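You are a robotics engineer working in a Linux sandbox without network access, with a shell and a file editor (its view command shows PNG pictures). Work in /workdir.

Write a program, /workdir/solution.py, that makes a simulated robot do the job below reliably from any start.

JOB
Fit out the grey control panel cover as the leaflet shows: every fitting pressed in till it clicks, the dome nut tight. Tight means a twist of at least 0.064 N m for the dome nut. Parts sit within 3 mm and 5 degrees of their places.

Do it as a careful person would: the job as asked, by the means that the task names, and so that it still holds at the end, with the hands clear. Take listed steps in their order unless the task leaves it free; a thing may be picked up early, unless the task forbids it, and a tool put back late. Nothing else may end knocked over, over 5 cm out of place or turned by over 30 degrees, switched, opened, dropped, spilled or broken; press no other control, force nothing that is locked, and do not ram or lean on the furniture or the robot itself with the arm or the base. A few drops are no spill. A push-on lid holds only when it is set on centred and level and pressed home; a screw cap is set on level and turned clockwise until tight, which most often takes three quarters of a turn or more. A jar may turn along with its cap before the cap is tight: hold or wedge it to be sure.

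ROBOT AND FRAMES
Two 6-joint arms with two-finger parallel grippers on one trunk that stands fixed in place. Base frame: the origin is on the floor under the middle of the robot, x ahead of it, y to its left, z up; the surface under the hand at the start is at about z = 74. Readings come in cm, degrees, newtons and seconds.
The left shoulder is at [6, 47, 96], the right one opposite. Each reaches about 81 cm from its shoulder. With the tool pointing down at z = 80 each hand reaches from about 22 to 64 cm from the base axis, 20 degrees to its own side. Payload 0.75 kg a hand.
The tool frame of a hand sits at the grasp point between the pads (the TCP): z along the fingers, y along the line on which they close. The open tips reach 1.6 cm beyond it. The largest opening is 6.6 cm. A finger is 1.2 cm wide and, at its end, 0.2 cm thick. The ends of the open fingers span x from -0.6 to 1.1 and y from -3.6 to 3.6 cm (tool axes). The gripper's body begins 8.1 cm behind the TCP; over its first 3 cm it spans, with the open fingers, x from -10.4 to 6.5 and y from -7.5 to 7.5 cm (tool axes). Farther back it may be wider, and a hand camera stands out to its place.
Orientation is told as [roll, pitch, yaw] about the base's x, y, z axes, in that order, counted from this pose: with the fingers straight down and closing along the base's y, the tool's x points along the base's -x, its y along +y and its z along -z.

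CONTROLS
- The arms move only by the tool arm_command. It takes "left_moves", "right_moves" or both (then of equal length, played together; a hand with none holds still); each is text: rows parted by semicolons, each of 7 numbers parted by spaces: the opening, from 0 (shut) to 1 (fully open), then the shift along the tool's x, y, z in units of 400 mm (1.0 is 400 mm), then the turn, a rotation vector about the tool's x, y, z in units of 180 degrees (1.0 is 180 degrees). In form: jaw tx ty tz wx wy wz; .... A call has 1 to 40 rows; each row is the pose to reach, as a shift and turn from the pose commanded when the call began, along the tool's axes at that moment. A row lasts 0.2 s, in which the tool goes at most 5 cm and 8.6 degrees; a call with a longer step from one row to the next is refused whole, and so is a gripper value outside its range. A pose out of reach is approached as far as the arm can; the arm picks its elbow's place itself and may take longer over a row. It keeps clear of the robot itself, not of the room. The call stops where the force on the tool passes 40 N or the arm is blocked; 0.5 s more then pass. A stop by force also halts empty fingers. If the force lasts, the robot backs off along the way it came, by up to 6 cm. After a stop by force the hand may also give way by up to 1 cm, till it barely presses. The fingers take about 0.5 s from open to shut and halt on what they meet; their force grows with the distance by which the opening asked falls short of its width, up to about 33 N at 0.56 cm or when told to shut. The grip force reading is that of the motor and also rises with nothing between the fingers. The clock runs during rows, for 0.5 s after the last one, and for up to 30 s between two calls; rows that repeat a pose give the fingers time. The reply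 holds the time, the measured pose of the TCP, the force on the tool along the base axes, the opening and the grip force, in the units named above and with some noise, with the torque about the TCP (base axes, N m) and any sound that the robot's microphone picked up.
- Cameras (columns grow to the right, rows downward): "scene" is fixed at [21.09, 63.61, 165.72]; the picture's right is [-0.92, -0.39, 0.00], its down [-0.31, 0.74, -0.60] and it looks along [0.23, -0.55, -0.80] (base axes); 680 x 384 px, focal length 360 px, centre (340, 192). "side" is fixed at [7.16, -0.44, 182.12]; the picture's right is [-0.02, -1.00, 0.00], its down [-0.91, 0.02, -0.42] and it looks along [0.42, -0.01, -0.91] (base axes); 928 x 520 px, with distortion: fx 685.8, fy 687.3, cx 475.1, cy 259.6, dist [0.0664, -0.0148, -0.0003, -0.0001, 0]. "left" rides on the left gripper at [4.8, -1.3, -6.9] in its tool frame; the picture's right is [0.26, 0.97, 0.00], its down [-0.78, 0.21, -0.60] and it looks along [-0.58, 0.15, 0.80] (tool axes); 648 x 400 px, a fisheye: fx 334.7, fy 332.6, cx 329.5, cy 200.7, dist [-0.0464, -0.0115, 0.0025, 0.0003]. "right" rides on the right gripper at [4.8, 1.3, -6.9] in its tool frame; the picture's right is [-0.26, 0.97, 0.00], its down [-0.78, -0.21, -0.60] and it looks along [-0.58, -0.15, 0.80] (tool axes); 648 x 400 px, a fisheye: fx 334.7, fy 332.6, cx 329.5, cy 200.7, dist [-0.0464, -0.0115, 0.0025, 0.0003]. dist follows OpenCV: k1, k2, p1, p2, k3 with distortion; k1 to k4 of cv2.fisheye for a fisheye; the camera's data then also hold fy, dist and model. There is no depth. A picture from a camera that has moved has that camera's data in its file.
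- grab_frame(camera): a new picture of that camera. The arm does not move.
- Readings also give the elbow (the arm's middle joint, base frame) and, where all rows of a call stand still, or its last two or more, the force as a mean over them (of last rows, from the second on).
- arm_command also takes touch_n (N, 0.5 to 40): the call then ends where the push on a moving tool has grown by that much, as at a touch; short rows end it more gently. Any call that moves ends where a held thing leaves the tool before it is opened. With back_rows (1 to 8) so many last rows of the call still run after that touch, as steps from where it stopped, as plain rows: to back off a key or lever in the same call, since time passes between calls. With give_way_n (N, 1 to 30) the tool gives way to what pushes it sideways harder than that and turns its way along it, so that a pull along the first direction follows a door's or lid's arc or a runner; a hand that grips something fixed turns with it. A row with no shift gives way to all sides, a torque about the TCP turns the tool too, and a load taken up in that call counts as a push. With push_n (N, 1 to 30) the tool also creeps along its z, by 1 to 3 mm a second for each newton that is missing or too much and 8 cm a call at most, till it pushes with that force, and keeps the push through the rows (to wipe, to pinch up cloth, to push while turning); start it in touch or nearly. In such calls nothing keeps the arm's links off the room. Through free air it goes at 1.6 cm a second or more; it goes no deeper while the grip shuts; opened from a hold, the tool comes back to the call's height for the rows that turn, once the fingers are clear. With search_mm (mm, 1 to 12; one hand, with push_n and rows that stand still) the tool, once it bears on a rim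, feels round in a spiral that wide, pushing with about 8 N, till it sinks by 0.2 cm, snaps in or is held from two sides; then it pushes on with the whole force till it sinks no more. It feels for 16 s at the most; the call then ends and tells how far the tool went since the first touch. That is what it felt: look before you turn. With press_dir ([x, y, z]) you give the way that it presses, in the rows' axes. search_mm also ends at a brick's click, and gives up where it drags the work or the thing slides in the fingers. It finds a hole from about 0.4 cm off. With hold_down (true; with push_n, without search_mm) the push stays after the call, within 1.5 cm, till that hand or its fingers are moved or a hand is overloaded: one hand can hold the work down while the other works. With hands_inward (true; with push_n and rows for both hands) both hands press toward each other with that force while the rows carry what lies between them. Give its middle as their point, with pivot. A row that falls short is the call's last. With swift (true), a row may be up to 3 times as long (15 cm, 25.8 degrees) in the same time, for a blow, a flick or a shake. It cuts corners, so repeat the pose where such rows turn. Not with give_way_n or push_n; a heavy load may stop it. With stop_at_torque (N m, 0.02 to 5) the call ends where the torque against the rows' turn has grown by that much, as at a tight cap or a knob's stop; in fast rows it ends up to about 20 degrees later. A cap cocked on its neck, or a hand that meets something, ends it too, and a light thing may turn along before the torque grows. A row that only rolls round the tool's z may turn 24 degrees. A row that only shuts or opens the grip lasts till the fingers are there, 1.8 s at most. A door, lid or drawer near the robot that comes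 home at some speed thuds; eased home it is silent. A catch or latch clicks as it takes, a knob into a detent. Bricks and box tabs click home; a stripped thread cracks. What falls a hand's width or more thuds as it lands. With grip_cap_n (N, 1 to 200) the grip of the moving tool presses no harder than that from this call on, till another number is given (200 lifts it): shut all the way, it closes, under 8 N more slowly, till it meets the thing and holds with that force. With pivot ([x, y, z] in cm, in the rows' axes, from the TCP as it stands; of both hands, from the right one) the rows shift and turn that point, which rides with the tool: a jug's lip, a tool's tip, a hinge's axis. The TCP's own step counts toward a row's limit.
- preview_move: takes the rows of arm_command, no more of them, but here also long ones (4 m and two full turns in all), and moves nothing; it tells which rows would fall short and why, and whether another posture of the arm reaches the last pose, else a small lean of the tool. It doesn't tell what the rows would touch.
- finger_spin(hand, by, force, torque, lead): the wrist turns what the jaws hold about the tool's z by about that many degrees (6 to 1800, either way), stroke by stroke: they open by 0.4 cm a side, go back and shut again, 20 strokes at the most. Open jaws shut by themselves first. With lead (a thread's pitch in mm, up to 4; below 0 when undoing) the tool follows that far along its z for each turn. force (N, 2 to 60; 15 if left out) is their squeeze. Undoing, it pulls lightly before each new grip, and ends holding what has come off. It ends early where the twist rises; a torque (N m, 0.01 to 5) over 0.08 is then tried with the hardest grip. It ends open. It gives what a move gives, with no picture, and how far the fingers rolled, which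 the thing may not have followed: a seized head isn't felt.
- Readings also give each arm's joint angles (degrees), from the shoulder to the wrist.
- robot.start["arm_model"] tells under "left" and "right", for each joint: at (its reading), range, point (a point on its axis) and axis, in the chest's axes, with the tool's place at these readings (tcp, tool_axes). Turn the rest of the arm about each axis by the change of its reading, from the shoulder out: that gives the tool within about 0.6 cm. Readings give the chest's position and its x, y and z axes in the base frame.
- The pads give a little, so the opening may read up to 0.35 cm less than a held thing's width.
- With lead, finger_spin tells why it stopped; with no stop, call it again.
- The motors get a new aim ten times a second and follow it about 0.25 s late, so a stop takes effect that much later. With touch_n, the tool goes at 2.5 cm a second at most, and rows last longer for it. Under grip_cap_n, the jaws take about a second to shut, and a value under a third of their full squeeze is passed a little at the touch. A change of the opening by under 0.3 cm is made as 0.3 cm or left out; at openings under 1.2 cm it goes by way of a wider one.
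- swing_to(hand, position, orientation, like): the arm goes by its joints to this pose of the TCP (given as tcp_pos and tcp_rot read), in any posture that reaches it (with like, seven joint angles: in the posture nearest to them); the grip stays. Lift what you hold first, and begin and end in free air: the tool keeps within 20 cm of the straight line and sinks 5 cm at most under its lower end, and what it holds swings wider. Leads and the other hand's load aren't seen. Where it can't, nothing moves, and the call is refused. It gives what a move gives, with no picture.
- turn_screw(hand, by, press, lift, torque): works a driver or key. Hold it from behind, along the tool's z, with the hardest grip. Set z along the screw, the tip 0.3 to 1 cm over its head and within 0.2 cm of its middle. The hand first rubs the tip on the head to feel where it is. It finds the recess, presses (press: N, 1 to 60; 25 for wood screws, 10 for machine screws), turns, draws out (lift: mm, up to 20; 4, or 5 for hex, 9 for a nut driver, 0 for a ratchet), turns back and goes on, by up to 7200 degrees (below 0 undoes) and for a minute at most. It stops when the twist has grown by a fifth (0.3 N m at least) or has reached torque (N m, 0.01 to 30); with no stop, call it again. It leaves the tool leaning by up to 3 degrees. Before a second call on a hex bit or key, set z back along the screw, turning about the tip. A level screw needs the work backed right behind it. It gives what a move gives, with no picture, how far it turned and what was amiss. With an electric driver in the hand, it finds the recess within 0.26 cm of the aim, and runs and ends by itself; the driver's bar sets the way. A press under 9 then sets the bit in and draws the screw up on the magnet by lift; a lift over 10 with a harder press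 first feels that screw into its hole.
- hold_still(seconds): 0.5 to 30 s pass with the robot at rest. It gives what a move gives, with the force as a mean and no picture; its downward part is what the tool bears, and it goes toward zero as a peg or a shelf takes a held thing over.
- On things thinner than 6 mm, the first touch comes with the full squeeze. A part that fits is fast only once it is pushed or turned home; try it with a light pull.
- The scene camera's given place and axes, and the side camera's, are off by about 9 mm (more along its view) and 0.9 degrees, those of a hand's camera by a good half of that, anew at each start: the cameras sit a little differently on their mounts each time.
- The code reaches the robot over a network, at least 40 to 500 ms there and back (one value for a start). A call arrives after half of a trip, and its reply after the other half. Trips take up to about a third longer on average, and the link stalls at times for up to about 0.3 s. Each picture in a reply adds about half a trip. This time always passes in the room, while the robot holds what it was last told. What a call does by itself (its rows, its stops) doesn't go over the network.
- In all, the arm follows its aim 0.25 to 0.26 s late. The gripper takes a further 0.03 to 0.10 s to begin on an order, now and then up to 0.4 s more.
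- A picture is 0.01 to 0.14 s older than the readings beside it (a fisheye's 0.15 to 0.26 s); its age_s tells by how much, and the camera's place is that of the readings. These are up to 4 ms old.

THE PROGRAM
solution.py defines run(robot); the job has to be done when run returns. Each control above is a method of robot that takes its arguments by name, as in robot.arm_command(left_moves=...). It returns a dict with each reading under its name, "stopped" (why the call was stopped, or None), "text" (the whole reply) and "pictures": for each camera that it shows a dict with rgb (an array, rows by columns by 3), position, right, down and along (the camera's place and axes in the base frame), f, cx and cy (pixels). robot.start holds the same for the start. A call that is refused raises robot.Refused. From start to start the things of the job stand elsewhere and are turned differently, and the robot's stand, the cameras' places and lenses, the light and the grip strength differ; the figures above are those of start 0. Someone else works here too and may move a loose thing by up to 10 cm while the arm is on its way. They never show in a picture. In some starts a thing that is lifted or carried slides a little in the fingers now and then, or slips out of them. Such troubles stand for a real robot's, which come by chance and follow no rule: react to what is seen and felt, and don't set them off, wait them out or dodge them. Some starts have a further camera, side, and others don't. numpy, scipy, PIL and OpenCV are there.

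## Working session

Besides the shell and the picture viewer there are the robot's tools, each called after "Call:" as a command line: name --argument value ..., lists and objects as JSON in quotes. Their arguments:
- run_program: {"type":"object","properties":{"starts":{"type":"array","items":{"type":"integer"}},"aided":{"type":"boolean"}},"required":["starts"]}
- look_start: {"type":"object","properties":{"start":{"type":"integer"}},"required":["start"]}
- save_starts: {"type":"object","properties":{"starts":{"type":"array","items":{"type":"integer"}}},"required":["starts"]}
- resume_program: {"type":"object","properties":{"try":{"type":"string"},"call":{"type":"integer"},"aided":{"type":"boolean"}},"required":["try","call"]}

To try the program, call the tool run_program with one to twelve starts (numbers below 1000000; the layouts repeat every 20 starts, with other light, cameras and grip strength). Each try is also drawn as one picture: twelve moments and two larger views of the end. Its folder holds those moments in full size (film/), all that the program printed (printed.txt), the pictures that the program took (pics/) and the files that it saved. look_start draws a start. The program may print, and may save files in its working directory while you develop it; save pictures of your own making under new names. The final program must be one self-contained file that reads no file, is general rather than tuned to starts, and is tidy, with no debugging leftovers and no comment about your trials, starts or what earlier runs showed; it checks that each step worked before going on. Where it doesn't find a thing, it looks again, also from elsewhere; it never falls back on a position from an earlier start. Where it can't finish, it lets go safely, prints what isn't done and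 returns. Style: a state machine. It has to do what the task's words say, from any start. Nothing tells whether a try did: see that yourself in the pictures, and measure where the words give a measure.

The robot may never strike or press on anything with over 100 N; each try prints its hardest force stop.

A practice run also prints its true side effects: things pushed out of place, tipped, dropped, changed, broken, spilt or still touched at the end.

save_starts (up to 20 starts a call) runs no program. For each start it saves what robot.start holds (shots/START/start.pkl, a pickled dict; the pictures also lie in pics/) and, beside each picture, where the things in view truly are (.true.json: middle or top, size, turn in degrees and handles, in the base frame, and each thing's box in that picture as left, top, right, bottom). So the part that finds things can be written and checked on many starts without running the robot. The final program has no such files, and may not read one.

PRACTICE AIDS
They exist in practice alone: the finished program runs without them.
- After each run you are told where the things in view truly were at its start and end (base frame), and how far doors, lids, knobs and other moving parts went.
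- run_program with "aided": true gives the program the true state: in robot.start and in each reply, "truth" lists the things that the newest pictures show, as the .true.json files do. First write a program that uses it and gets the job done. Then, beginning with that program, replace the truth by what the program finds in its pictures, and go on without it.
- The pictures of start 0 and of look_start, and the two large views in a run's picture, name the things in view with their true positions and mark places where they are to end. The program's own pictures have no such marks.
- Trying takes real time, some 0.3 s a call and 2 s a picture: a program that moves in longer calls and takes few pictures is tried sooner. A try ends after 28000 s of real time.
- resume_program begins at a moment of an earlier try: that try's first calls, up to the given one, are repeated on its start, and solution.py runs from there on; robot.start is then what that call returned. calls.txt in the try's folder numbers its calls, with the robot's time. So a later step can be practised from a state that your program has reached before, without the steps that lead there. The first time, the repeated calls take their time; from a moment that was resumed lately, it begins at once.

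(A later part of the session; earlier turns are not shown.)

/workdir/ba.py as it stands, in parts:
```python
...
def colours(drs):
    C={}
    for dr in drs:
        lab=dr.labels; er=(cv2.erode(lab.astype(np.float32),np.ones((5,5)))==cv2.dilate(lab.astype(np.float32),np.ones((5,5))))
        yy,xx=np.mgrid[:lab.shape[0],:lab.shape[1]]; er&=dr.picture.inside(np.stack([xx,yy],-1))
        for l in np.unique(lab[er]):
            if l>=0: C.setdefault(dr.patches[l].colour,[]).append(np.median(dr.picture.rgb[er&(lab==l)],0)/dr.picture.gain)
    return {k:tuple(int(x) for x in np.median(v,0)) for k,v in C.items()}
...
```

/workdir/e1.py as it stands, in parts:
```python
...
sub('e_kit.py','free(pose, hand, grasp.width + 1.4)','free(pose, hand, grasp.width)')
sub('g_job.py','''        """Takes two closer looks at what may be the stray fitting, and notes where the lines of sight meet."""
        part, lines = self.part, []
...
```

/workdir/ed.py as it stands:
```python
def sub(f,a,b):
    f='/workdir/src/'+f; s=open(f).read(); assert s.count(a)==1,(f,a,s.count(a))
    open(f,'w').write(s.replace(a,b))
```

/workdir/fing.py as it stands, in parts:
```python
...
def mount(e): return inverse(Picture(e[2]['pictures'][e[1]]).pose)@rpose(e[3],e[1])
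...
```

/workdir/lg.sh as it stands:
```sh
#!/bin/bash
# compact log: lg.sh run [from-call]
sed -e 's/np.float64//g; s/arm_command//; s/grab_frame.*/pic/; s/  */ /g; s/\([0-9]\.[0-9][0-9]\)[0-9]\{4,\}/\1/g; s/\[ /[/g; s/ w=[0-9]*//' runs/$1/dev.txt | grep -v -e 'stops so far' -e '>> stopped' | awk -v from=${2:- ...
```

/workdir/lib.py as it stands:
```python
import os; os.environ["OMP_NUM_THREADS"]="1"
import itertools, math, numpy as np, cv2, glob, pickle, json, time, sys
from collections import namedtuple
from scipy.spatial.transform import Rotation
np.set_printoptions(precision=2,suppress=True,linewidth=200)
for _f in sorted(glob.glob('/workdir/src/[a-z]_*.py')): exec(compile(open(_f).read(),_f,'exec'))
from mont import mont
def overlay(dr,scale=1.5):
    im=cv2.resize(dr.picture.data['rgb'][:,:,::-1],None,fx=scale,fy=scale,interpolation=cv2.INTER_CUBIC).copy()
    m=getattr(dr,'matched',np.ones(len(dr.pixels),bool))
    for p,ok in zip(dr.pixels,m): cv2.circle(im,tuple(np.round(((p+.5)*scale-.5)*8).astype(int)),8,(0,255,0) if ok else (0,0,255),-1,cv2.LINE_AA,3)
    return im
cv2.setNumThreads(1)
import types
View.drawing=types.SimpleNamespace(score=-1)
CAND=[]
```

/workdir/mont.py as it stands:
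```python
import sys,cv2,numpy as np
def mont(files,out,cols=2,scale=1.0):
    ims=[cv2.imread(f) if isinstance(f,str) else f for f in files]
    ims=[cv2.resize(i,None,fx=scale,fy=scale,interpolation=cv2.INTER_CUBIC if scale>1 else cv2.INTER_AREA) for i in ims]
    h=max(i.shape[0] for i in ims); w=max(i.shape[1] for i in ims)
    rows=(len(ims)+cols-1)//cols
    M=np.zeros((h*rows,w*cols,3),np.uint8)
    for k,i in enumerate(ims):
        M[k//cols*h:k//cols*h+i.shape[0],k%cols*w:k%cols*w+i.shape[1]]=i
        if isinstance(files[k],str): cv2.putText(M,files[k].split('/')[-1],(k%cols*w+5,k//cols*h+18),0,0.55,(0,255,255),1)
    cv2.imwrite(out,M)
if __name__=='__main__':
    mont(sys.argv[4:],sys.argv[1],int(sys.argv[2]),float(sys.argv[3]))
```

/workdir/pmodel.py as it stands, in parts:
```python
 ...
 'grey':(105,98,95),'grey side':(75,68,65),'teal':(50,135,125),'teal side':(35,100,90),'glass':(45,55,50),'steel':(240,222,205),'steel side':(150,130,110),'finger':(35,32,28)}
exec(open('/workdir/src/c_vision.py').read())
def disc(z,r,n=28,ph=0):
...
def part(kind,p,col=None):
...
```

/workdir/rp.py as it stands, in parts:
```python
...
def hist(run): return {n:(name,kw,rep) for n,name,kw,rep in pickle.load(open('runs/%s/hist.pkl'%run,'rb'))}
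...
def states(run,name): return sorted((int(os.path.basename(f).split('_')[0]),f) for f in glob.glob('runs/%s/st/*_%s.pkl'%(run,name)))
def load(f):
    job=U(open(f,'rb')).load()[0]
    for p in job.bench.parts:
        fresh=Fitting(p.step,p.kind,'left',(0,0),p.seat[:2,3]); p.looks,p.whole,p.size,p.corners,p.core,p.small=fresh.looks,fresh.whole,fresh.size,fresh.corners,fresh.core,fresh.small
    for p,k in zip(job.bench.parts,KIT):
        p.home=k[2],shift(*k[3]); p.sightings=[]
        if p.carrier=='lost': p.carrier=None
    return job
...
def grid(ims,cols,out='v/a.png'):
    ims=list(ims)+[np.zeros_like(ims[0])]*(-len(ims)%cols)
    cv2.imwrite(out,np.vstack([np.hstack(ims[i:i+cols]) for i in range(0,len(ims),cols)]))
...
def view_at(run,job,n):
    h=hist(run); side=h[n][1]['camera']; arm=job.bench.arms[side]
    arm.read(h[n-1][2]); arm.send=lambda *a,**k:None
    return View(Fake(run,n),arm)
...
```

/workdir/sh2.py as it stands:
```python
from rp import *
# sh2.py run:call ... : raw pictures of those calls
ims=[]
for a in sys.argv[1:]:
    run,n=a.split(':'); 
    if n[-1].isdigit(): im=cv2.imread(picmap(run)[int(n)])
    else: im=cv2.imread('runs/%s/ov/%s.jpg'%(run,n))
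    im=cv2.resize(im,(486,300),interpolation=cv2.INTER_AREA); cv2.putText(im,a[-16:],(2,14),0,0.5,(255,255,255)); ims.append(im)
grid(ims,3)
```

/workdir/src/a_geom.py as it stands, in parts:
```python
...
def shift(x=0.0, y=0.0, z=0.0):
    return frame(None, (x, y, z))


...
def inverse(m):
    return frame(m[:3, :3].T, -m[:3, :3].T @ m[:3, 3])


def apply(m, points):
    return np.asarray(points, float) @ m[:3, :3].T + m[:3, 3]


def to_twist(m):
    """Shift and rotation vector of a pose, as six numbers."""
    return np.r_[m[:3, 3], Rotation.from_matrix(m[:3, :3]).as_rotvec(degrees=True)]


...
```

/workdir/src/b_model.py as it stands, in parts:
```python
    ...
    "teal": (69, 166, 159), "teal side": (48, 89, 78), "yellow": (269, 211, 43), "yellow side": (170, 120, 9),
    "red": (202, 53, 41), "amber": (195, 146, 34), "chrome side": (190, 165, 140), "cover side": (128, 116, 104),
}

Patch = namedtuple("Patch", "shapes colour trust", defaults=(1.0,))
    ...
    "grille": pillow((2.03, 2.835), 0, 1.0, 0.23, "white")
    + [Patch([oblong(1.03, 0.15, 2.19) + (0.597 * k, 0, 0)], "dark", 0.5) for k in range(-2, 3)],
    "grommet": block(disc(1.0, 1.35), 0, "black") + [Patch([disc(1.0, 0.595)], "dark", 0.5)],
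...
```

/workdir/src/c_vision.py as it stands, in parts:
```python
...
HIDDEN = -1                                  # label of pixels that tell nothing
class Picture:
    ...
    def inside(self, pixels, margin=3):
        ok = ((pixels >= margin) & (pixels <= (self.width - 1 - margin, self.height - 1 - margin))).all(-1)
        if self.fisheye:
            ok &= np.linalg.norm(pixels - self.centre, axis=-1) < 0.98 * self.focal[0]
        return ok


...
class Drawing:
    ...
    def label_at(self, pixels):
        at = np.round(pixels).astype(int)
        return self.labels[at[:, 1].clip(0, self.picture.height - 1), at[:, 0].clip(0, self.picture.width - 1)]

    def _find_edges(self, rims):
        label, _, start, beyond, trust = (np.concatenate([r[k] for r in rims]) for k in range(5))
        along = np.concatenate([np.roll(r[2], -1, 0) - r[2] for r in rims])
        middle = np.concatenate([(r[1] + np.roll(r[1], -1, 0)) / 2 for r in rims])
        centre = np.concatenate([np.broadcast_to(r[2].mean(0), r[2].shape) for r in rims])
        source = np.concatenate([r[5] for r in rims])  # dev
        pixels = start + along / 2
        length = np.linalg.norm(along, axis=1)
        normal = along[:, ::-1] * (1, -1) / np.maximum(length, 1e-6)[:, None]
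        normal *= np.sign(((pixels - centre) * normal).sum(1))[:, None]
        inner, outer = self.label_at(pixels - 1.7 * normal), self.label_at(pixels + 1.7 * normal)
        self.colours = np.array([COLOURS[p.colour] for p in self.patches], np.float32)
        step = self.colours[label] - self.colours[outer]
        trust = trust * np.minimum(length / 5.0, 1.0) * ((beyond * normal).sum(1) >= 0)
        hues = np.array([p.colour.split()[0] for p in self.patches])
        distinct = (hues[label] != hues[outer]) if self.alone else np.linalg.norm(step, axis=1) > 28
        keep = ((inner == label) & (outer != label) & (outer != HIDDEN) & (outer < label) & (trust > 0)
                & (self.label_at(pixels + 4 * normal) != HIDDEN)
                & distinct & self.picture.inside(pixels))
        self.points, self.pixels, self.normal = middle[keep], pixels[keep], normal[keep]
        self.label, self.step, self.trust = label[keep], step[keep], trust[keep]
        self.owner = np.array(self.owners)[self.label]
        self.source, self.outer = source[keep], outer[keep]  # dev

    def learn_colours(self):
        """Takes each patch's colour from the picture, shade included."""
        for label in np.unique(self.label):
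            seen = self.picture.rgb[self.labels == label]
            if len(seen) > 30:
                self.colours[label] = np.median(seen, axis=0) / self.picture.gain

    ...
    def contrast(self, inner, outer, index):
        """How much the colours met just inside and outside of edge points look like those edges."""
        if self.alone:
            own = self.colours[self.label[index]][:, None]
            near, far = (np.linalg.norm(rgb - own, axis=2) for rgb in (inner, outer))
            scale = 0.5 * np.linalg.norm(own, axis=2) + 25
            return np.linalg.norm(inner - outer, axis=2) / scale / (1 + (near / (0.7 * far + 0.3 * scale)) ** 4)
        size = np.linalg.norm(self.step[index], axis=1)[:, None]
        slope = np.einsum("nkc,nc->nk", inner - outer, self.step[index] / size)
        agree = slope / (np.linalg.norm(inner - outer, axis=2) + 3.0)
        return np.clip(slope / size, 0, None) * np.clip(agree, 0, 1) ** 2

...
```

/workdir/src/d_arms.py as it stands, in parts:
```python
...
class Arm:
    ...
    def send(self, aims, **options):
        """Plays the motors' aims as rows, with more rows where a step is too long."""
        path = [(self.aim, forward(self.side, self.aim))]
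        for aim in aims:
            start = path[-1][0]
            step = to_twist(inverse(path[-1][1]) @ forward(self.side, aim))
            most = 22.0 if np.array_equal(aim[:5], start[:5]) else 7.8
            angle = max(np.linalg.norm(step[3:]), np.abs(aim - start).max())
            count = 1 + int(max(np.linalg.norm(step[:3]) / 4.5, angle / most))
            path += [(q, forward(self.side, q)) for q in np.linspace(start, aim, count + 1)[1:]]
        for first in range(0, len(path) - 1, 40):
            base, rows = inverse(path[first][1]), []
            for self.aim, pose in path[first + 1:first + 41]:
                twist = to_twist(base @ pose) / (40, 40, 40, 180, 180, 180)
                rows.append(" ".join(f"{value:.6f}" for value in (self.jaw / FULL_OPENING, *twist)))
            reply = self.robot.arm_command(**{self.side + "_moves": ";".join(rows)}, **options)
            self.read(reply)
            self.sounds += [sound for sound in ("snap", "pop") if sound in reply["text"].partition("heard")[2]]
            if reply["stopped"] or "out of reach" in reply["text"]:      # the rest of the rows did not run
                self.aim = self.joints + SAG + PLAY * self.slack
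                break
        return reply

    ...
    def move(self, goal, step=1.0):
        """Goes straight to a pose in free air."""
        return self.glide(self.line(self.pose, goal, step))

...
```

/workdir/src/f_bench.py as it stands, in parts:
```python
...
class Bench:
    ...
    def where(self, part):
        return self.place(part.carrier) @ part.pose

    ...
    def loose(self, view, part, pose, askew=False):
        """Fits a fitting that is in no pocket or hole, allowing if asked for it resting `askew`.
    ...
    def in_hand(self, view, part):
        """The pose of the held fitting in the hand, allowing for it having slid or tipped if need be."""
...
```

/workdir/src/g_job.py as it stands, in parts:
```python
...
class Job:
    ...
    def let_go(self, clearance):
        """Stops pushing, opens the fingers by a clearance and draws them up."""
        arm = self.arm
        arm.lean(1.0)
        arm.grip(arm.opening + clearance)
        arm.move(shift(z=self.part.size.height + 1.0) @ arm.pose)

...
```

View /workdir/v/a.png

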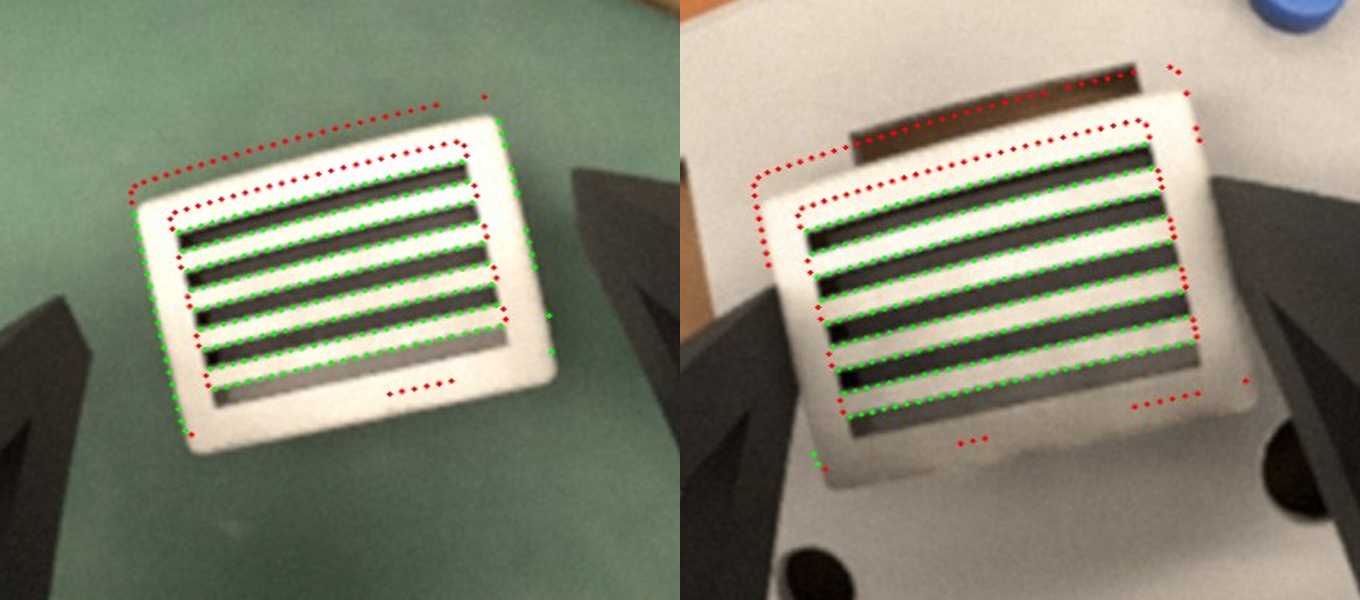

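```bash
cd /workdir && python3 - <<'E'
from ed import sub
sub('b_model.py','''(0.597 * k, 0, 0)], "dark", 0.5)''','''(0.597 * k, 0, 0)], "slot", 0.5)''')
sub('b_model.py','''"cover side": (128, 116, 104),
''','''"cover side": (128, 116, 104),
    "slot": (35, 22, 12),
''')
sub('c_vision.py','''        """Takes each patch's colour from the picture, shade included."""''','''        """Takes each patch's colour from the picture, shade included. Slots stay
        dark, or the bars between them would pass for them."""''')
sub('c_vision.py','''            if len(seen) > 30:''','''            if len(seen) > 30 and self.patches[label].colour != "slot":''')
E
cat > t34.py <<'E'
from rp import *
import lib
run='037_start218'
for n,f in states(run,'approach'):
    job=load(f)
    if job.part.kind=='grille' and job.part.carrier=='table':
        h=hist(run); m=next(k for k in range(n+1,n+8) if h[k][0]=='grab_frame')
        v=view_at(run,job,m); p=job.part
        for d in (0,0.2,-0.2,-0.4,-.6,-0.9):
            pose,s=job.bench.loose(v,p,shift(x=d)@p.pose); print(m,d,round(s,2),to_twist(inverse(p.pose)@pose)[[0,1,5]],end=' | ')
        print()
for n,f in states(run,'aim'):
    job=load(f)
    if job.part.kind=='grille' and n in range(100,400,1) and job.pecks==0:
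        v=view_at(run,job,n+2); p=job.part
        print(n,to_twist(inverse(p.pose)@job.bench.in_hand(v,p)))
E
python3 t34.py;  sed -n '1545,1712p' runs/037_start218/dev.txt | grep -v -e '^#.*rows' | sed -e 's/np.float64//g; s/arm_command//; s/grab_frame.*/pic/; s/  */ /g; s/\([0-9]\.[0-9][0-9]\)[0-9]\{4,\}/\1/g; s/\[ /[/g; s/ w=[0-9]*//' | cut -c1-130 | head -60
```

```text
104 0 0.79 [-0.2  -0.17 -0.09] | 104 0.2 0.79 [-0.2  -0.17 -0.09] | 104 -0.2 0.79 [-0.2  -0.17 -0.09] | 104 -0.4 0.79 [-0.2  -0.17 -0.1 ] | 104 -0.6 0.79 [-0.2  -0.17 -0.09] | 104 -0.9 0.79 [-0.2  -0.17 -0.08] | 
185 0 0.82 [-0.43  0.05 -0.59] | 185 0.2 0.82 [-0.43  0.05 -0.59] | 185 -0.2 0.82 [-0.43  0.05 -0.59] | 185 -0.4 0.82 [-0.43  0.05 -0.58] | 185 -0.6 0.82 [-0.43  0.05 -0.58] | 185 -0.9 0.82 [-0.43  0.05 -0.58] | 
268 0 0.82 [-0.28  0.    0.18] | 268 0.2 0.82 [-0.28  0.    0.19] | 268 -0.2 0.82 [-0.28  0.01  0.19] | 268 -0.4 0.82 [-0.28  0.01  0.19] | 268 -0.6 0.82 [-0.28  0.01  0.19] | 268 -0.9 0.82 [-0.28  0.01  0.19] | 
319 0 0.81 [-0.6  -0.08  1.85] | 319 0.2 0.81 [-0.6  -0.08  1.85] | 319 -0.2 0.81 [-0.6  -0.08  1.84] | 319 -0.4 0.81 [-0.6  -0.08  1.84] | 319 -0.6 0.81 [-0.6  -0.08  1.85] | 319 -0.9 0.81 [-0.6  -0.08  1.84] | 
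347 0 -0.22 [ 0.34  0.63 -0.13] | 347 0.2 -0.21 [0.36 0.54 0.18] | 347 -0.2 -0.2 [ 0.29  0.53 -1.56] | 347 -0.4 -0.22 [-0.21  0.53  0.37] | 347 -0.6 -0.22 [-0.25  0.53 -0.23] | 347 -0.9 -0.25 [-0.99  0.08 -0.02] | 
360 0 0.81 [-0.01 -0.07  0.19] | 360 0.2 0.81 [-0.01 -0.07  0.19] | 360 -0.2 0.81 [-0.01 -0.07  0.19] | 360 -0.4 0.81 [-0.01 -0.07  0.2 ] | 360 -0.6 0.81 [-0.01 -0.07  0.19] | 360 -0.9 0.81 [-0.01 -0.07  0.19] | 
107 [-0.27 -0.01 -0.1  -0.11 -0.4   0.11]
190 [-0.23 -0.   -0.04 -0.05 -0.59 -0.17]
273 [-0.31  0.   -0.04 -0.04 -0.76  0.02]
 down [0.03 -0.13 0.12]
 == grasp
 opening 4.08 for 4.2
 slip [-0.28 -0.01 -0.03 0.12 -0.13 -0.19]
 == carry
 == aim
#684 t=1501.5 pic
 held 0.56 [-0.04 -0.01 -0.05 -0.28 1.26 0.41]
 held 0.69 [0.35 -0.02 0.22 0.01 -8.26 0.44]
 cover 0.85 surprise 1.5
 vs survey [0.04 -0.02 0.12 -0.19 -0.02 -0.12] change [-0.06 -0.06 -0.18]
 == insert
 peck [0. 0.] landed [0.18 0.31 0.26 1.71 -1.16 -0.9 ] depth 1.09 Fz 6
 == press
 home [0.37 0.19 0.01 -0.69 0.32 0.18] [3.8 -2.3 4.8]
 == release
 RESULT window False 1 []
 == push
 PUSH left 6.1 Grasp(heading=140, lean=-35, tip=array([0.38, -0.32, 0.99]), width=1.6, cost=0.0)
 above [0.54 -0.84 3.32]
 on [0.64 -0.92 3.27] [-5.1 2.8 28.6]
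 RESULT pushed window False
 == inspect
#697 t=1530.7 pic
 RESULT inspect 0.38 [-0.19 0.18 0.38 -1.67 1.89 -1.78]
 == seek
#698 t=1530.7 pic
 RESULT seek window cover [58.86 4.53 80.34]
#701 t=1535.5 pic
 spot [68.97 -1.13 75.35] 0 0.71 0.75 1.06
#704 t=1542.8 pic
 spot [69.24 -1.07 75.35] 0 0.75 0.72 1.09
#707 t=1547.1 pic
 spot [69.16 -1.13 75.35] 0 0.69 0.87 1.21
 attitudes 0:0.76(0.0) 0:0.76(0.0) 0:0.76(0.0) 0:0.76(0.0)
 RESULT stray [68.95 -0.94 75.59] tilt 0 score 0.76 moved [-0.21 0.19 0.24]
 == choose
 PLAN window None inf None -0.5
 == seek
#708 t=1547.1 pic
 RESULT seek window table [68.95 -0.94 75.59]
#711 t=1556.0 pic
 spot [69.06 -1.11 75.35] 0 0.76 1.01 1.26
#714 t=1561.2 pic
 spot [69.2 -1.1 75.35] 0 0.75 0.73 0.98
#717 t=1565.2 pic
 spot [69.17 -1.15 75.35] 0 0.74 0.92 1.17
 attitudes 0:0.81(0.0) 0:0.81(0.0) 0:0.81(0.0) 0:0.80(0.0)
 RESULT stray [69. -1.01 75.53] tilt 0 score 0.81 moved [-0.17 0.14 0.18]
 == choose
 PLAN window None inf None -0.5
 == seek
#718 t=1565.2 pic
 RESULT seek window table [69. -1.01 75.53]
#721 t=1572.4 pic
 spot [69.03 -1.1 75.35] 0 0.77 0.99 1.14
#724 t=1577.8 pic
 spot [69.22 -1.08 75.35] 0 0.76 0.62 0.76
#727 t=1581.9 pic
 spot [69.17 -1.18 75.35] 0 0.72 0.91 1.03
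```

```bash
cd /workdir && python3 sh2.py 037_start218:684 037_start218:697 037_start218:701 037_start218:707 037_start218:684_held;  W=150 ./lg.sh 037_start218 672 697 | grep '^#'
```

```text
#672 t=1470.6 r rows 3 p[34.74, 2.38, 77.87] F[0.2, -0.5, -7.1] w5.50 g0
#673 t=1479.0 r rows 38 p[40.63, -35.7, 90.85] F[1.57, 0.52, 4.14] w5.50 g0
#674 t=1486.9 l rows 36 p[33.23, 4.63, 77.88] F[-3.03, 3.54, 4.85] w5.55 g0
#675 t=1487.8 l rows 1 p[33.23, 4.62, 77.88] F[-2.89, 3.28, 4.78] w5.55 g0
#676 t=1487.8 pic
#677 t=1489.2 l rows 2 p[33.21, 4.4, 77.58] F[-6.3, 5.4, 4.2] w5.55 g0
#678 t=1490.4 l rows 3 p[33.34, 4.3, 76.61] F[-3.0, 5.3, 6.5] w5.55 g0
#679 t=1491.5 l rows 2 p[33.08, 4.59, 76.3] F[1.9, -0.3, 2.9] w5.55 g1
#680 t=1492.6 l rows 2 p[33.21, 4.26, 76.57] F[-5.6, 6.0, 4.3] w5.55 g0
#681 t=1493.9 {'grip_cap_n': 200} l rows 2 p[33.23, 4.17, 76.6] F[-3.48, 4.61, 4.39] w4.08 g34
#682 t=1500.5 l rows 30 p[57.97, 8.19, 83.49] F[0.71, -0.38, 3.86] w4.08 g33
#683 t=1501.5 l rows 1 p[57.97, 8.19, 83.45] F[1.26, -0.72, 3.26] w4.08 g33
#684 t=1501.5 pic
#685 t=1504.5 l rows 9 p[57.69, 7.29, 82.73] F[5.5, -2.1, 1.9] w4.08 g33
#686 t=1508.0 l rows 14 p[58.04, 7.59, 80.86] F[-1.8, 0.6, 5.5] w4.08 g34
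#687 t=1510.1 l rows 7 p[58.15, 7.48, 80.45] F[3.8, -2.3, 4.8] w4.08 g33
#688 t=1511.1 l rows 2 p[58.15, 7.51, 80.47] F[-12.4, 5.5, 2.3] w4.08 g33
#689 t=1512.4 l rows 2 p[58.16, 7.53, 80.46] F[-12.46, 6.14, 1.67] w5.08 g0
#690 t=1513.7 l rows 3 p[57.99, 7.53, 81.43] F[3.4, -2.0, -7.4] w5.08 g0
#691 t=1520.9 l rows 32 p[58.52, 3.85, 85.73] F[-9.05, 6.42, 12.91] w4.10 g33
#692 t=1522.4 l rows 4 p[58.59, 3.64, 85.71] F[1.6, -2.6, 21.5] w4.10 g34
#693 t=1527.0 l rows 20 p[58.67, 3.55, 85.65] F[-5.1, 2.8, 28.6] w4.10 g33
#694 t=1528.5 l rows 4 p[58.36, 4.19, 85.6] F[8.7, -7.8, -4.9] w4.10 g33
#695 t=1529.8 l rows 2 p[58.43, 4.32, 85.62] F[10.14, -8.58, -4.71] w6.60 g0
#696 t=1530.7 l rows 1 p[58.43, 4.32, 85.64] F[10.94, -9.41, -4.11] w6.60 g0
#697 t=1530.7 pic
```

View /workdir/v/a.png

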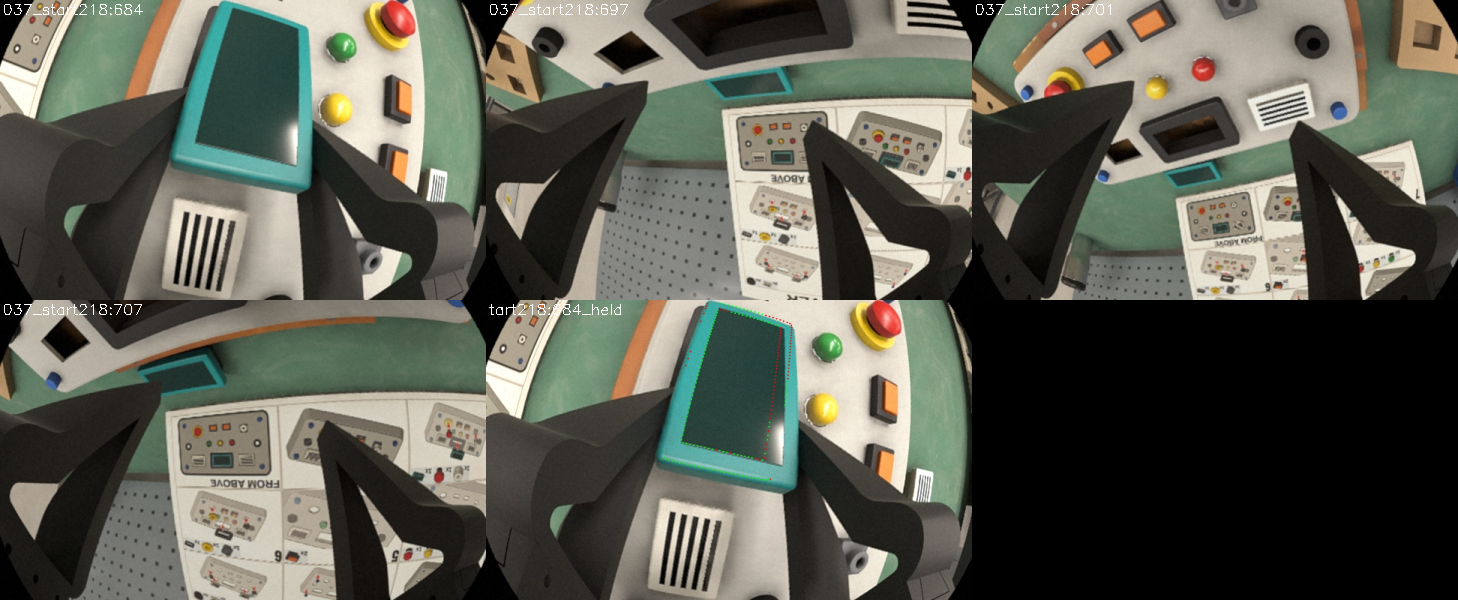

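```bash
cd /workdir && python3 - <<'E'
from ed import sub
sub('g_job.py','''arm.move(shift(z=self.part.size.height + 1.0) @ arm.pose)''','''arm.move(shift(z=self.part.size.height + self.part.size.peg + 1.0) @ arm.pose)''')
E
for r in 037_start200 037_start204 037_start212; do echo $r; awk '/PLAN window left/{f=1} f' runs/$r/dev.txt | grep -e landed -e held -e PLAN -e 'part ' -e slip -e RESULT -e home -e ' on ' -e above -e seek | sed -e 's/np.float64//g; s/arm_command//; s/grab_frame.*/pic/; s/  */ /g; s/\([0-9]\.[0-9][0-9]\)[0-9]\{4,\}/\1/g; s/\[ /[/g; s/ w=[0-9]*//' | cut -c1-110 | head -36; done
```

```text
037_start200
 PLAN window left 17.1 Grasp(heading=270, lean=30, tip=(0, 2.4, 0.44), width=4.2, cost=1.92) 1.4
 part 0.66 off [-0.12 0.05 0. -0. 0. -1.58]
 slip [0.12 -0.1 -0.07 0.37 0.06 -0.05]
 held 0.70 [0.11 -0.02 -0.09 0.06 3.06 -0.6 ]
 held 0.85 [0.22 -0.02 -0.29 0.41 0.82 -0.78]
 peck [0. 0.] landed [0. -0.18 1.36 0.46 -0.47 0.06] depth -0.01 Fz 13
 peck [0. 0.] landed [-0.07 -0.07 1.38 0.46 -0.37 -0.11] depth -0.03 Fz 12
 peck [0.03 0.03] landed [0.11 0.62 0.32 1.23 0.1 0.27] depth 1.03 Fz 5
 home [0.12 0.59 0.21 -0.12 0.01 0.12] [25.2 -12.2 -0.8]
 RESULT window False 3 []
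 above [0.08 -0.13 1.22]
 on [0.25 -0.23 1.16] [0.1 -0.3 12.5]
 RESULT pushed window False
 RESULT inspect 0.88 [-0.01 0.09 0.76 -10.43 -0.21 0.61]
 PLAN window left 24.4 Grasp(heading=270, lean=30, tip=(0, 2.4, 0.44), width=4.2, cost=1.92) 1.4
 part 0.84 off [-0.05 0.03 -0.02 -0.52 0.37 -0.81]
 slip [-0.12 0.1 0.08 -0.13 -0.06 0.18]
 held 0.77 [-0.02 -0.01 -0.01 -0.09 0.78 0.11]
 held 0.72 [-0.38 -0.02 -0.26 -0.04 0.66 0.15]
 peck [0. 0.] landed [0.03 -0.08 1.33 0.59 -0.42 0.07] depth 0.02 Fz 12
 peck [-0.02 0.05] landed [-0.01 -0.04 1.3 0.58 -0.35 0.19] depth 0.05 Fz 10
 peck [0. 0.08] landed [-0.07 -0.03 1.32 0.59 -0.48 -0.22] depth 0.03 Fz 9
 peck [0.05 0.08] landed [-0.05 0.24 0.27 1.25 -0.04 0.18] depth 1.08 Fz 4
 home [-0.03 0.17 0.15 0.22 -0.14 -0.02] [14.6 -7.2 -1.5]
 RESULT window False 4 []
 above [-0.13 -0.12 0.7 ]
 on [0.03 -0.14 0.4 ] [-0.4 0.5 8.1]
 RESULT pushed window True
 PLAN nut left 0.1 Grasp(heading=(202.5), lean=0, tip=array([-0.26, -0.11, 0.3 ]), width=2.5, cost=0.0) 1.4
 part 0.73 off [-0.05 0.02 -0.04 -0.18 0.31 0.09]
 slip [-0.18 -0.01 -0.19 0.02 -0.16 -0.15]
 held 0.97 [-0.04 0. 0.04 0.03 -0.15 -0.01]
 peck [0. 0.] landed [-0.06 0.07 0.03 0.29 -0.24 -0.54] depth 0.37 Fz 8
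 landed [-0.03 0.05 -0.19 -0.15 -0.25 0.01] [8.2 -6.5 11.4]
 on gland 0.92 [0.8 0.1 4.8] 2.81
 RESULT gland again True 252
037_start204
 PLAN window left 20.4 Grasp(heading=270, lean=35, tip=(0, 2.4, 0.48), width=4.2, cost=1.92) 1.4
 part 0.48 off [0.11 0.48 0. -0. 0. -0.16]
 slip [0.01 -0.02 -0.09 -0.04 -0.19 0.02]
 held 0.58 [-0.08 0.01 -0.07 -0.14 1.19 0.16]
 held 0.40 [0.07 -0.01 0.23 1.02 -22.51 -0.29]
 peck [0. 0.] landed [-0.02 0.43 0.07 1.51 -0.17 -0.08] depth 1.28 Fz 4
 home [-0. 0.3 0.04 -0.07 -0.19 -0.07] [23.9 -12. -2.7]
 RESULT window False 1 []
 above [0.23 -0.2 1.28]
 on [0.3 -0.2 1.24] [-8.7 7.3 12.3]
 RESULT pushed window False
 RESULT inspect 0.88 [0. -0.22 0.8 -11.24 0.06 0.52]
 PLAN window left 29.5 Grasp(heading=270, lean=35, tip=(0, 2.4, 0.48), width=4.2, cost=1.92) 1.4
 part 0.79 off [-0.03 0.03 0.01 -0.21 0.37 -0.48]
 slip [0.03 0.07 0. -0.04 0.13 -0.14]
 held 0.76 [0.04 0.01 0.03 -0.06 0.16 0.14]
 held 0.75 [0.02 0.01 0.06 -0.06 0.57 0.13]
 peck [0. 0.] landed [0.02 0.19 0.61 0.88 -0.37 0.11] depth 0.74 Fz 5
 home [0.08 0.14 0.13 -0.19 0. -0.09] [-20.3 9.6 4.1]
 RESULT window False 1 []
 above [-0.1 -0.03 0.5 ]
 on [0.09 -0.15 0.47] [3.3 -2.2 5.9]
 RESULT pushed window True
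037_start212
 PLAN window left 17.0 Grasp(heading=270, lean=30, tip=(0, 2.4, 0.44), width=4.2, cost=1.92) 1.4
 part 0.74 off [0.02 -0.08 -0.01 0. -0. 0.39]
 slip [0.08 -0. 0.07 0.01 -0.14 0.17]
 held 0.76 [0.06 -0. -0.05 -0.2 1.01 0.24]
 held 0.70 [0.4 0.01 -1.41 -0.32 1.77 0.32]
 peck [0. 0.] landed [-0.01 0.24 0.05 0.76 0.1 0.17] depth 1.30 Fz 3
 home [0.06 0.15 0.23 0.03 0.01 0.08] [17.4 -9.5 -2.7]
 RESULT window False 1 []
 above [-0.13 0.01 0.37]
 on [0.11 -0.14 0.33] [4.5 -3.8 8.1]
 RESULT pushed window True
```

```bash
cd /workdir && cat > t35.py <<'E'
from rp import *
import lib
ims=[]
for run in ('037_start200','037_start204','037_start212','037_start218'):
  for n,f in states(run,'aim'):
    job=load(f)
    if job.part.kind=='window' and job.pecks==0:
        v=view_at(run,job,n+2); p=job.part; mount=v.arm.mount
        for spread in ((0.12, 0.03, 0.07, 0.5, 2.5, 0.5),(0.3,0.15,0.3,4,6,2)):
            motion,_,d=fit(v.picture,[(p.whole,mount@p.pose)],[0],mount@shift(*FINGERTIP),spread,v.masks,reaches=(6,4,3,2),coarse=True,alone=True)
            print(run,n,round(d.score,2),to_twist(inverse(mount@shift(*FINGERTIP))@motion@mount@shift(*FINGERTIP)))
            o=overlay(d,1.5); ims.append(o[0:430,310:670])
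grid(ims[:12],4)
E
python3 t35.py
```

```text
037_start200 417 0.7 [ 0.11 -0.02 -0.09  0.06  3.06 -0.6 ]
037_start200 417 0.53 [ 0.15 -0.55 -0.29 -0.82 -3.58 -2.18]
037_start200 440 0.77 [-0.02 -0.01 -0.01 -0.09  0.78  0.11]
037_start200 440 0.73 [-0.38 -0.02 -0.26 -0.07  0.55  0.17]
037_start204 519 0.58 [-0.08  0.01 -0.07 -0.14  1.19  0.16]
037_start204 519 0.75 [ 0.43  0.01  0.26 -0.22  0.79  0.23]
037_start204 542 0.76 [ 0.04  0.01  0.03 -0.06  0.16  0.14]
037_start204 542 0.75 [ 0.03  0.01  0.06 -0.09  0.51  0.13]
037_start212 631 0.76 [ 0.06 -0.   -0.05 -0.2   1.01  0.24]
037_start212 631 0.39 [-0.42 -0.57 -0.26  0.21 -9.77 -0.48]
037_start218 682 0.56 [-0.04 -0.01 -0.05 -0.28  1.26  0.41]
037_start218 682 0.71 [ 0.37 -0.02  0.2   1.24 -8.37  1.54]
```

View /workdir/v/a.png

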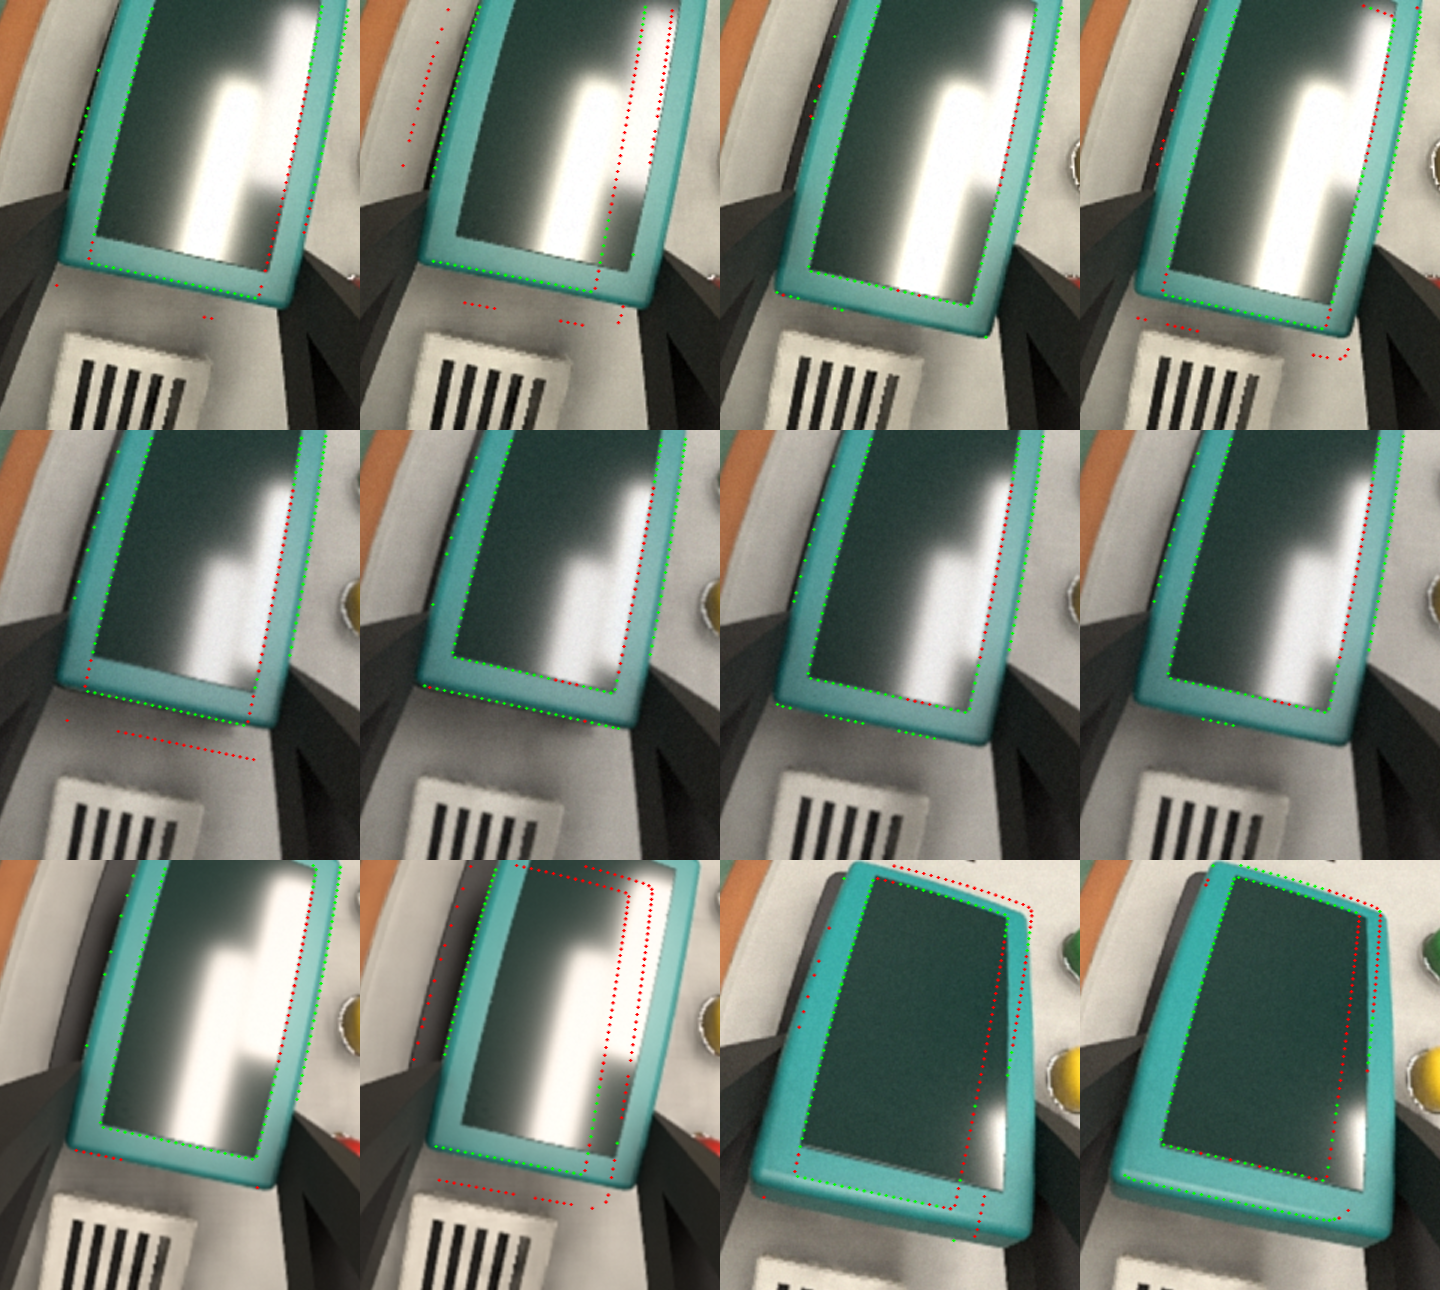

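```bash
cd /workdir && cp -r src bak/src_037 && cat > t36.py <<'E'
# regression: in-hand fits and table sights over recorded runs
from rp import *
import lib
out={}
runs=sys.argv[2:]
for run in runs:
  h=hist(run)
  for name in ('aim','approach'):
    for n,f in states(run,name):
        job=load(f); p=job.part
        if name=='aim' and job.pecks==0 and h[n+2][0]=='grab_frame':
            v=view_at(run,job,n+2); sc=[]
            lib.note=lambda *a: sc.append(a)
            pose=job.bench.in_hand(v,p)
            end=(0,0,-p.size.peg)
            out[run,n,'held']=(p.kind,apply(pose,end)-apply(p.pose,end),to_twist(inverse(p.pose)@pose)[3:],[float(s[0].split()[1]) if len(s)==1 or isinstance(s[0],str) and len(s[0].split())>1 else float(s[1]) for s in sc])
        elif name=='approach' and p.carrier=='table':
            m=next((k for k in range(n+1,n+8) if h[k][0]=='grab_frame'),None)
            v=view_at(run,job,m); lib.note=lambda *a:None
            r=[job.bench.loose(v,p,shift(*d)@p.pose) for d in ((0,0),(.35,.35),(-.35,-.35))]
            out[run,n,'table']=(p.kind,r[0][0][:3,3]-p.pose[:3,3],np.array([np.linalg.norm(x[0][:3,3]-r[0][0][:3,3]) for x in r[1:]]),[r[0][1]])
pickle.dump(out,open(sys.argv[1],'wb'))
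E
grep -n "note(" src/f_bench.py | head -20; ls -d runs/029* runs/028* | tr '\n' ' '
```

```text
190:            note("held %.2f" % drawing.score, to_twist(shift(*-FINGERTIP) @ inverse(mount) @ motion @ mount @ shift(*FINGERTIP)))  # dev
253:        note("attitudes", " ".join("%.0f:%.2f(%.1f)" % (tilt_of(p), s, self.hovering(part, p)) for p, s in sorted(fine, key=merit)[:-5:-1]))  # dev
281:                if merit > 0.6: note("spot", pose[:3, 3], "%.0f %.2f %.2f %.2f" % (tilt_of(pose), likeness, score, merit))  # dev
runs/028_start104 runs/028_start105 runs/028_start106 runs/028_start108 runs/028_start111 runs/028_start112 runs/028_start113 runs/028_start114 runs/028_start115 runs/028_start116 runs/028_start118 runs/028_start119 runs/029_start118 
```

```bash
cd /workdir && R="037_start200 037_start204 037_start212 037_start218 028_start104 028_start105 028_start106 028_start108 028_start111 028_start112 028_start113 028_start114 028_start115 028_start116 028_start119 029_start118"; echo $R > runs.txt; time python3 t36.py old.pkl $R && python3 - <<'E'
from ed import sub
sub('b_model.py','''(0.597 * k, 0, 0)], "slot", 0.5)''','''(0.597 * k, 0, 0)], "dark", 0.5)''')
sub('b_model.py','''    "slot": (35, 22, 12),
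''','')
sub('c_vision.py','''        """Takes each patch's colour from the picture, shade included. Slots stay
        dark, or the bars between them would pass for them."""
        for label in np.unique(self.label):''','''        """Takes each patch's colour from the picture, shade included."""
        for label in np.unique(self.own):''')
sub('c_vision.py','''            if len(seen) > 30 and self.patches[label].colour != "slot":''','''            if len(seen) > 30:''')
sub('c_vision.py','''        distinct = (hues[label] != hues[outer]) if self.alone else np.linalg.norm(step, axis=1) > 28
        keep = ((inner == label) & (outer != label) & (outer != HIDDEN) & (outer < label) & (trust > 0)
                & (self.label_at(pixels + 4 * normal) != HIDDEN)
                & distinct & self.picture.inside(pixels))
''','''        if self.alone:
            visible = (inner >= label) & (hues[inner] == hues[label]) & (hues[outer] != hues[label])
        else:
            visible = (inner == label) & (np.linalg.norm(step, axis=1) > 28)
        keep = (visible & (outer < label) & (outer != HIDDEN) & (self.label_at(pixels + 4 * normal) != HIDDEN)
                & (trust > 0) & self.picture.inside(pixels))
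        self.opening = np.isin(hues[label], ("dark", "board", "glass"))[keep]        # these may show anything
        self.own = np.where(self.opening, outer[keep], inner[keep])
''')
sub('c_vision.py','''            own = self.colours[self.label[index]][:, None]
            near, far = (np.linalg.norm(rgb - own, axis=2) for rgb in (inner, outer))
''','''            own = self.colours[self.own[index]][:, None]
            apart = np.linalg.norm(np.array([inner, outer]) - own, axis=3)
            near, far = np.where(self.opening[index, None], apart[::-1], apart)
''')
E
time python3 t36.py new.pkl $R
cat > cmp.py <<'E'
from lib import *
import collections
a,b=(pickle.load(open(f,'rb')) for f in sys.argv[1:3])
S=collections.defaultdict(list)
for k in a:
    S[k[2],a[k][0]].append((max(a[k][3]),max(b[k][3]),np.linalg.norm(a[k][1][:2]),np.linalg.norm(b[k][1][:2]),np.linalg.norm(a[k][1]-b[k][1]),np.abs(a[k][2]).max(),np.abs(b[k][2]).max()))
    if np.linalg.norm(a[k][1]-b[k][1])>0.12: print(k,a[k][0],a[k][1],a[k][2],np.array(a[k][3]),'->',b[k][1],b[k][2],np.array(b[k][3]))
for k,v in sorted(S.items()): v=np.array(v); print(k,len(v),v.mean(0),'min',v[:,:2].min(0))
E
python3 cmp.py old.pkl new.pkl
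```

```text
Traceback (most recent call last):
  File "/workdir/t36.py", line 7, in <module>
    h=hist(run)
  File "/workdir/rp.py", line 7, in hist
    def hist(run): return {n:(name,kw,rep) for n,name,kw,rep in pickle.load(open('runs/%s/hist.pkl'%run,'rb'))}
                                                                            ~~~~^^^^^^^^^^^^^^^^^^^^^^^^^^^^^
FileNotFoundError: [Errno 2] No such file or directory: 'runs/029_start118/hist.pkl'

real	0m49.072s
user	0m46.739s
sys	0m1.595s
Traceback (most recent call last):
  File "/workdir/t36.py", line 7, in <module>
    h=hist(run)
  File "/workdir/rp.py", line 7, in hist
    def hist(run): return {n:(name,kw,rep) for n,name,kw,rep in pickle.load(open('runs/%s/hist.pkl'%run,'rb'))}
                                                                            ~~~~^^^^^^^^^^^^^^^^^^^^^^^^^^^^^
FileNotFoundError: [Errno 2] No such file or directory: 'runs/029_start118/hist.pkl'

real	0m46.559s
user	0m45.218s
sys	0m1.312s
Traceback (most recent call last):
  File "/workdir/cmp.py", line 3, in <module>
    a,b=(pickle.load(open(f,'rb')) for f in sys.argv[1:3])
    ^^^
  File "/workdir/cmp.py", line 3, in <genexpr>
    a,b=(pickle.load(open(f,'rb')) for f in sys.argv[1:3])
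                     ~~~~^^^^^^^^
FileNotFoundError: [Errno 2] No such file or directory: 'old.pkl'
```

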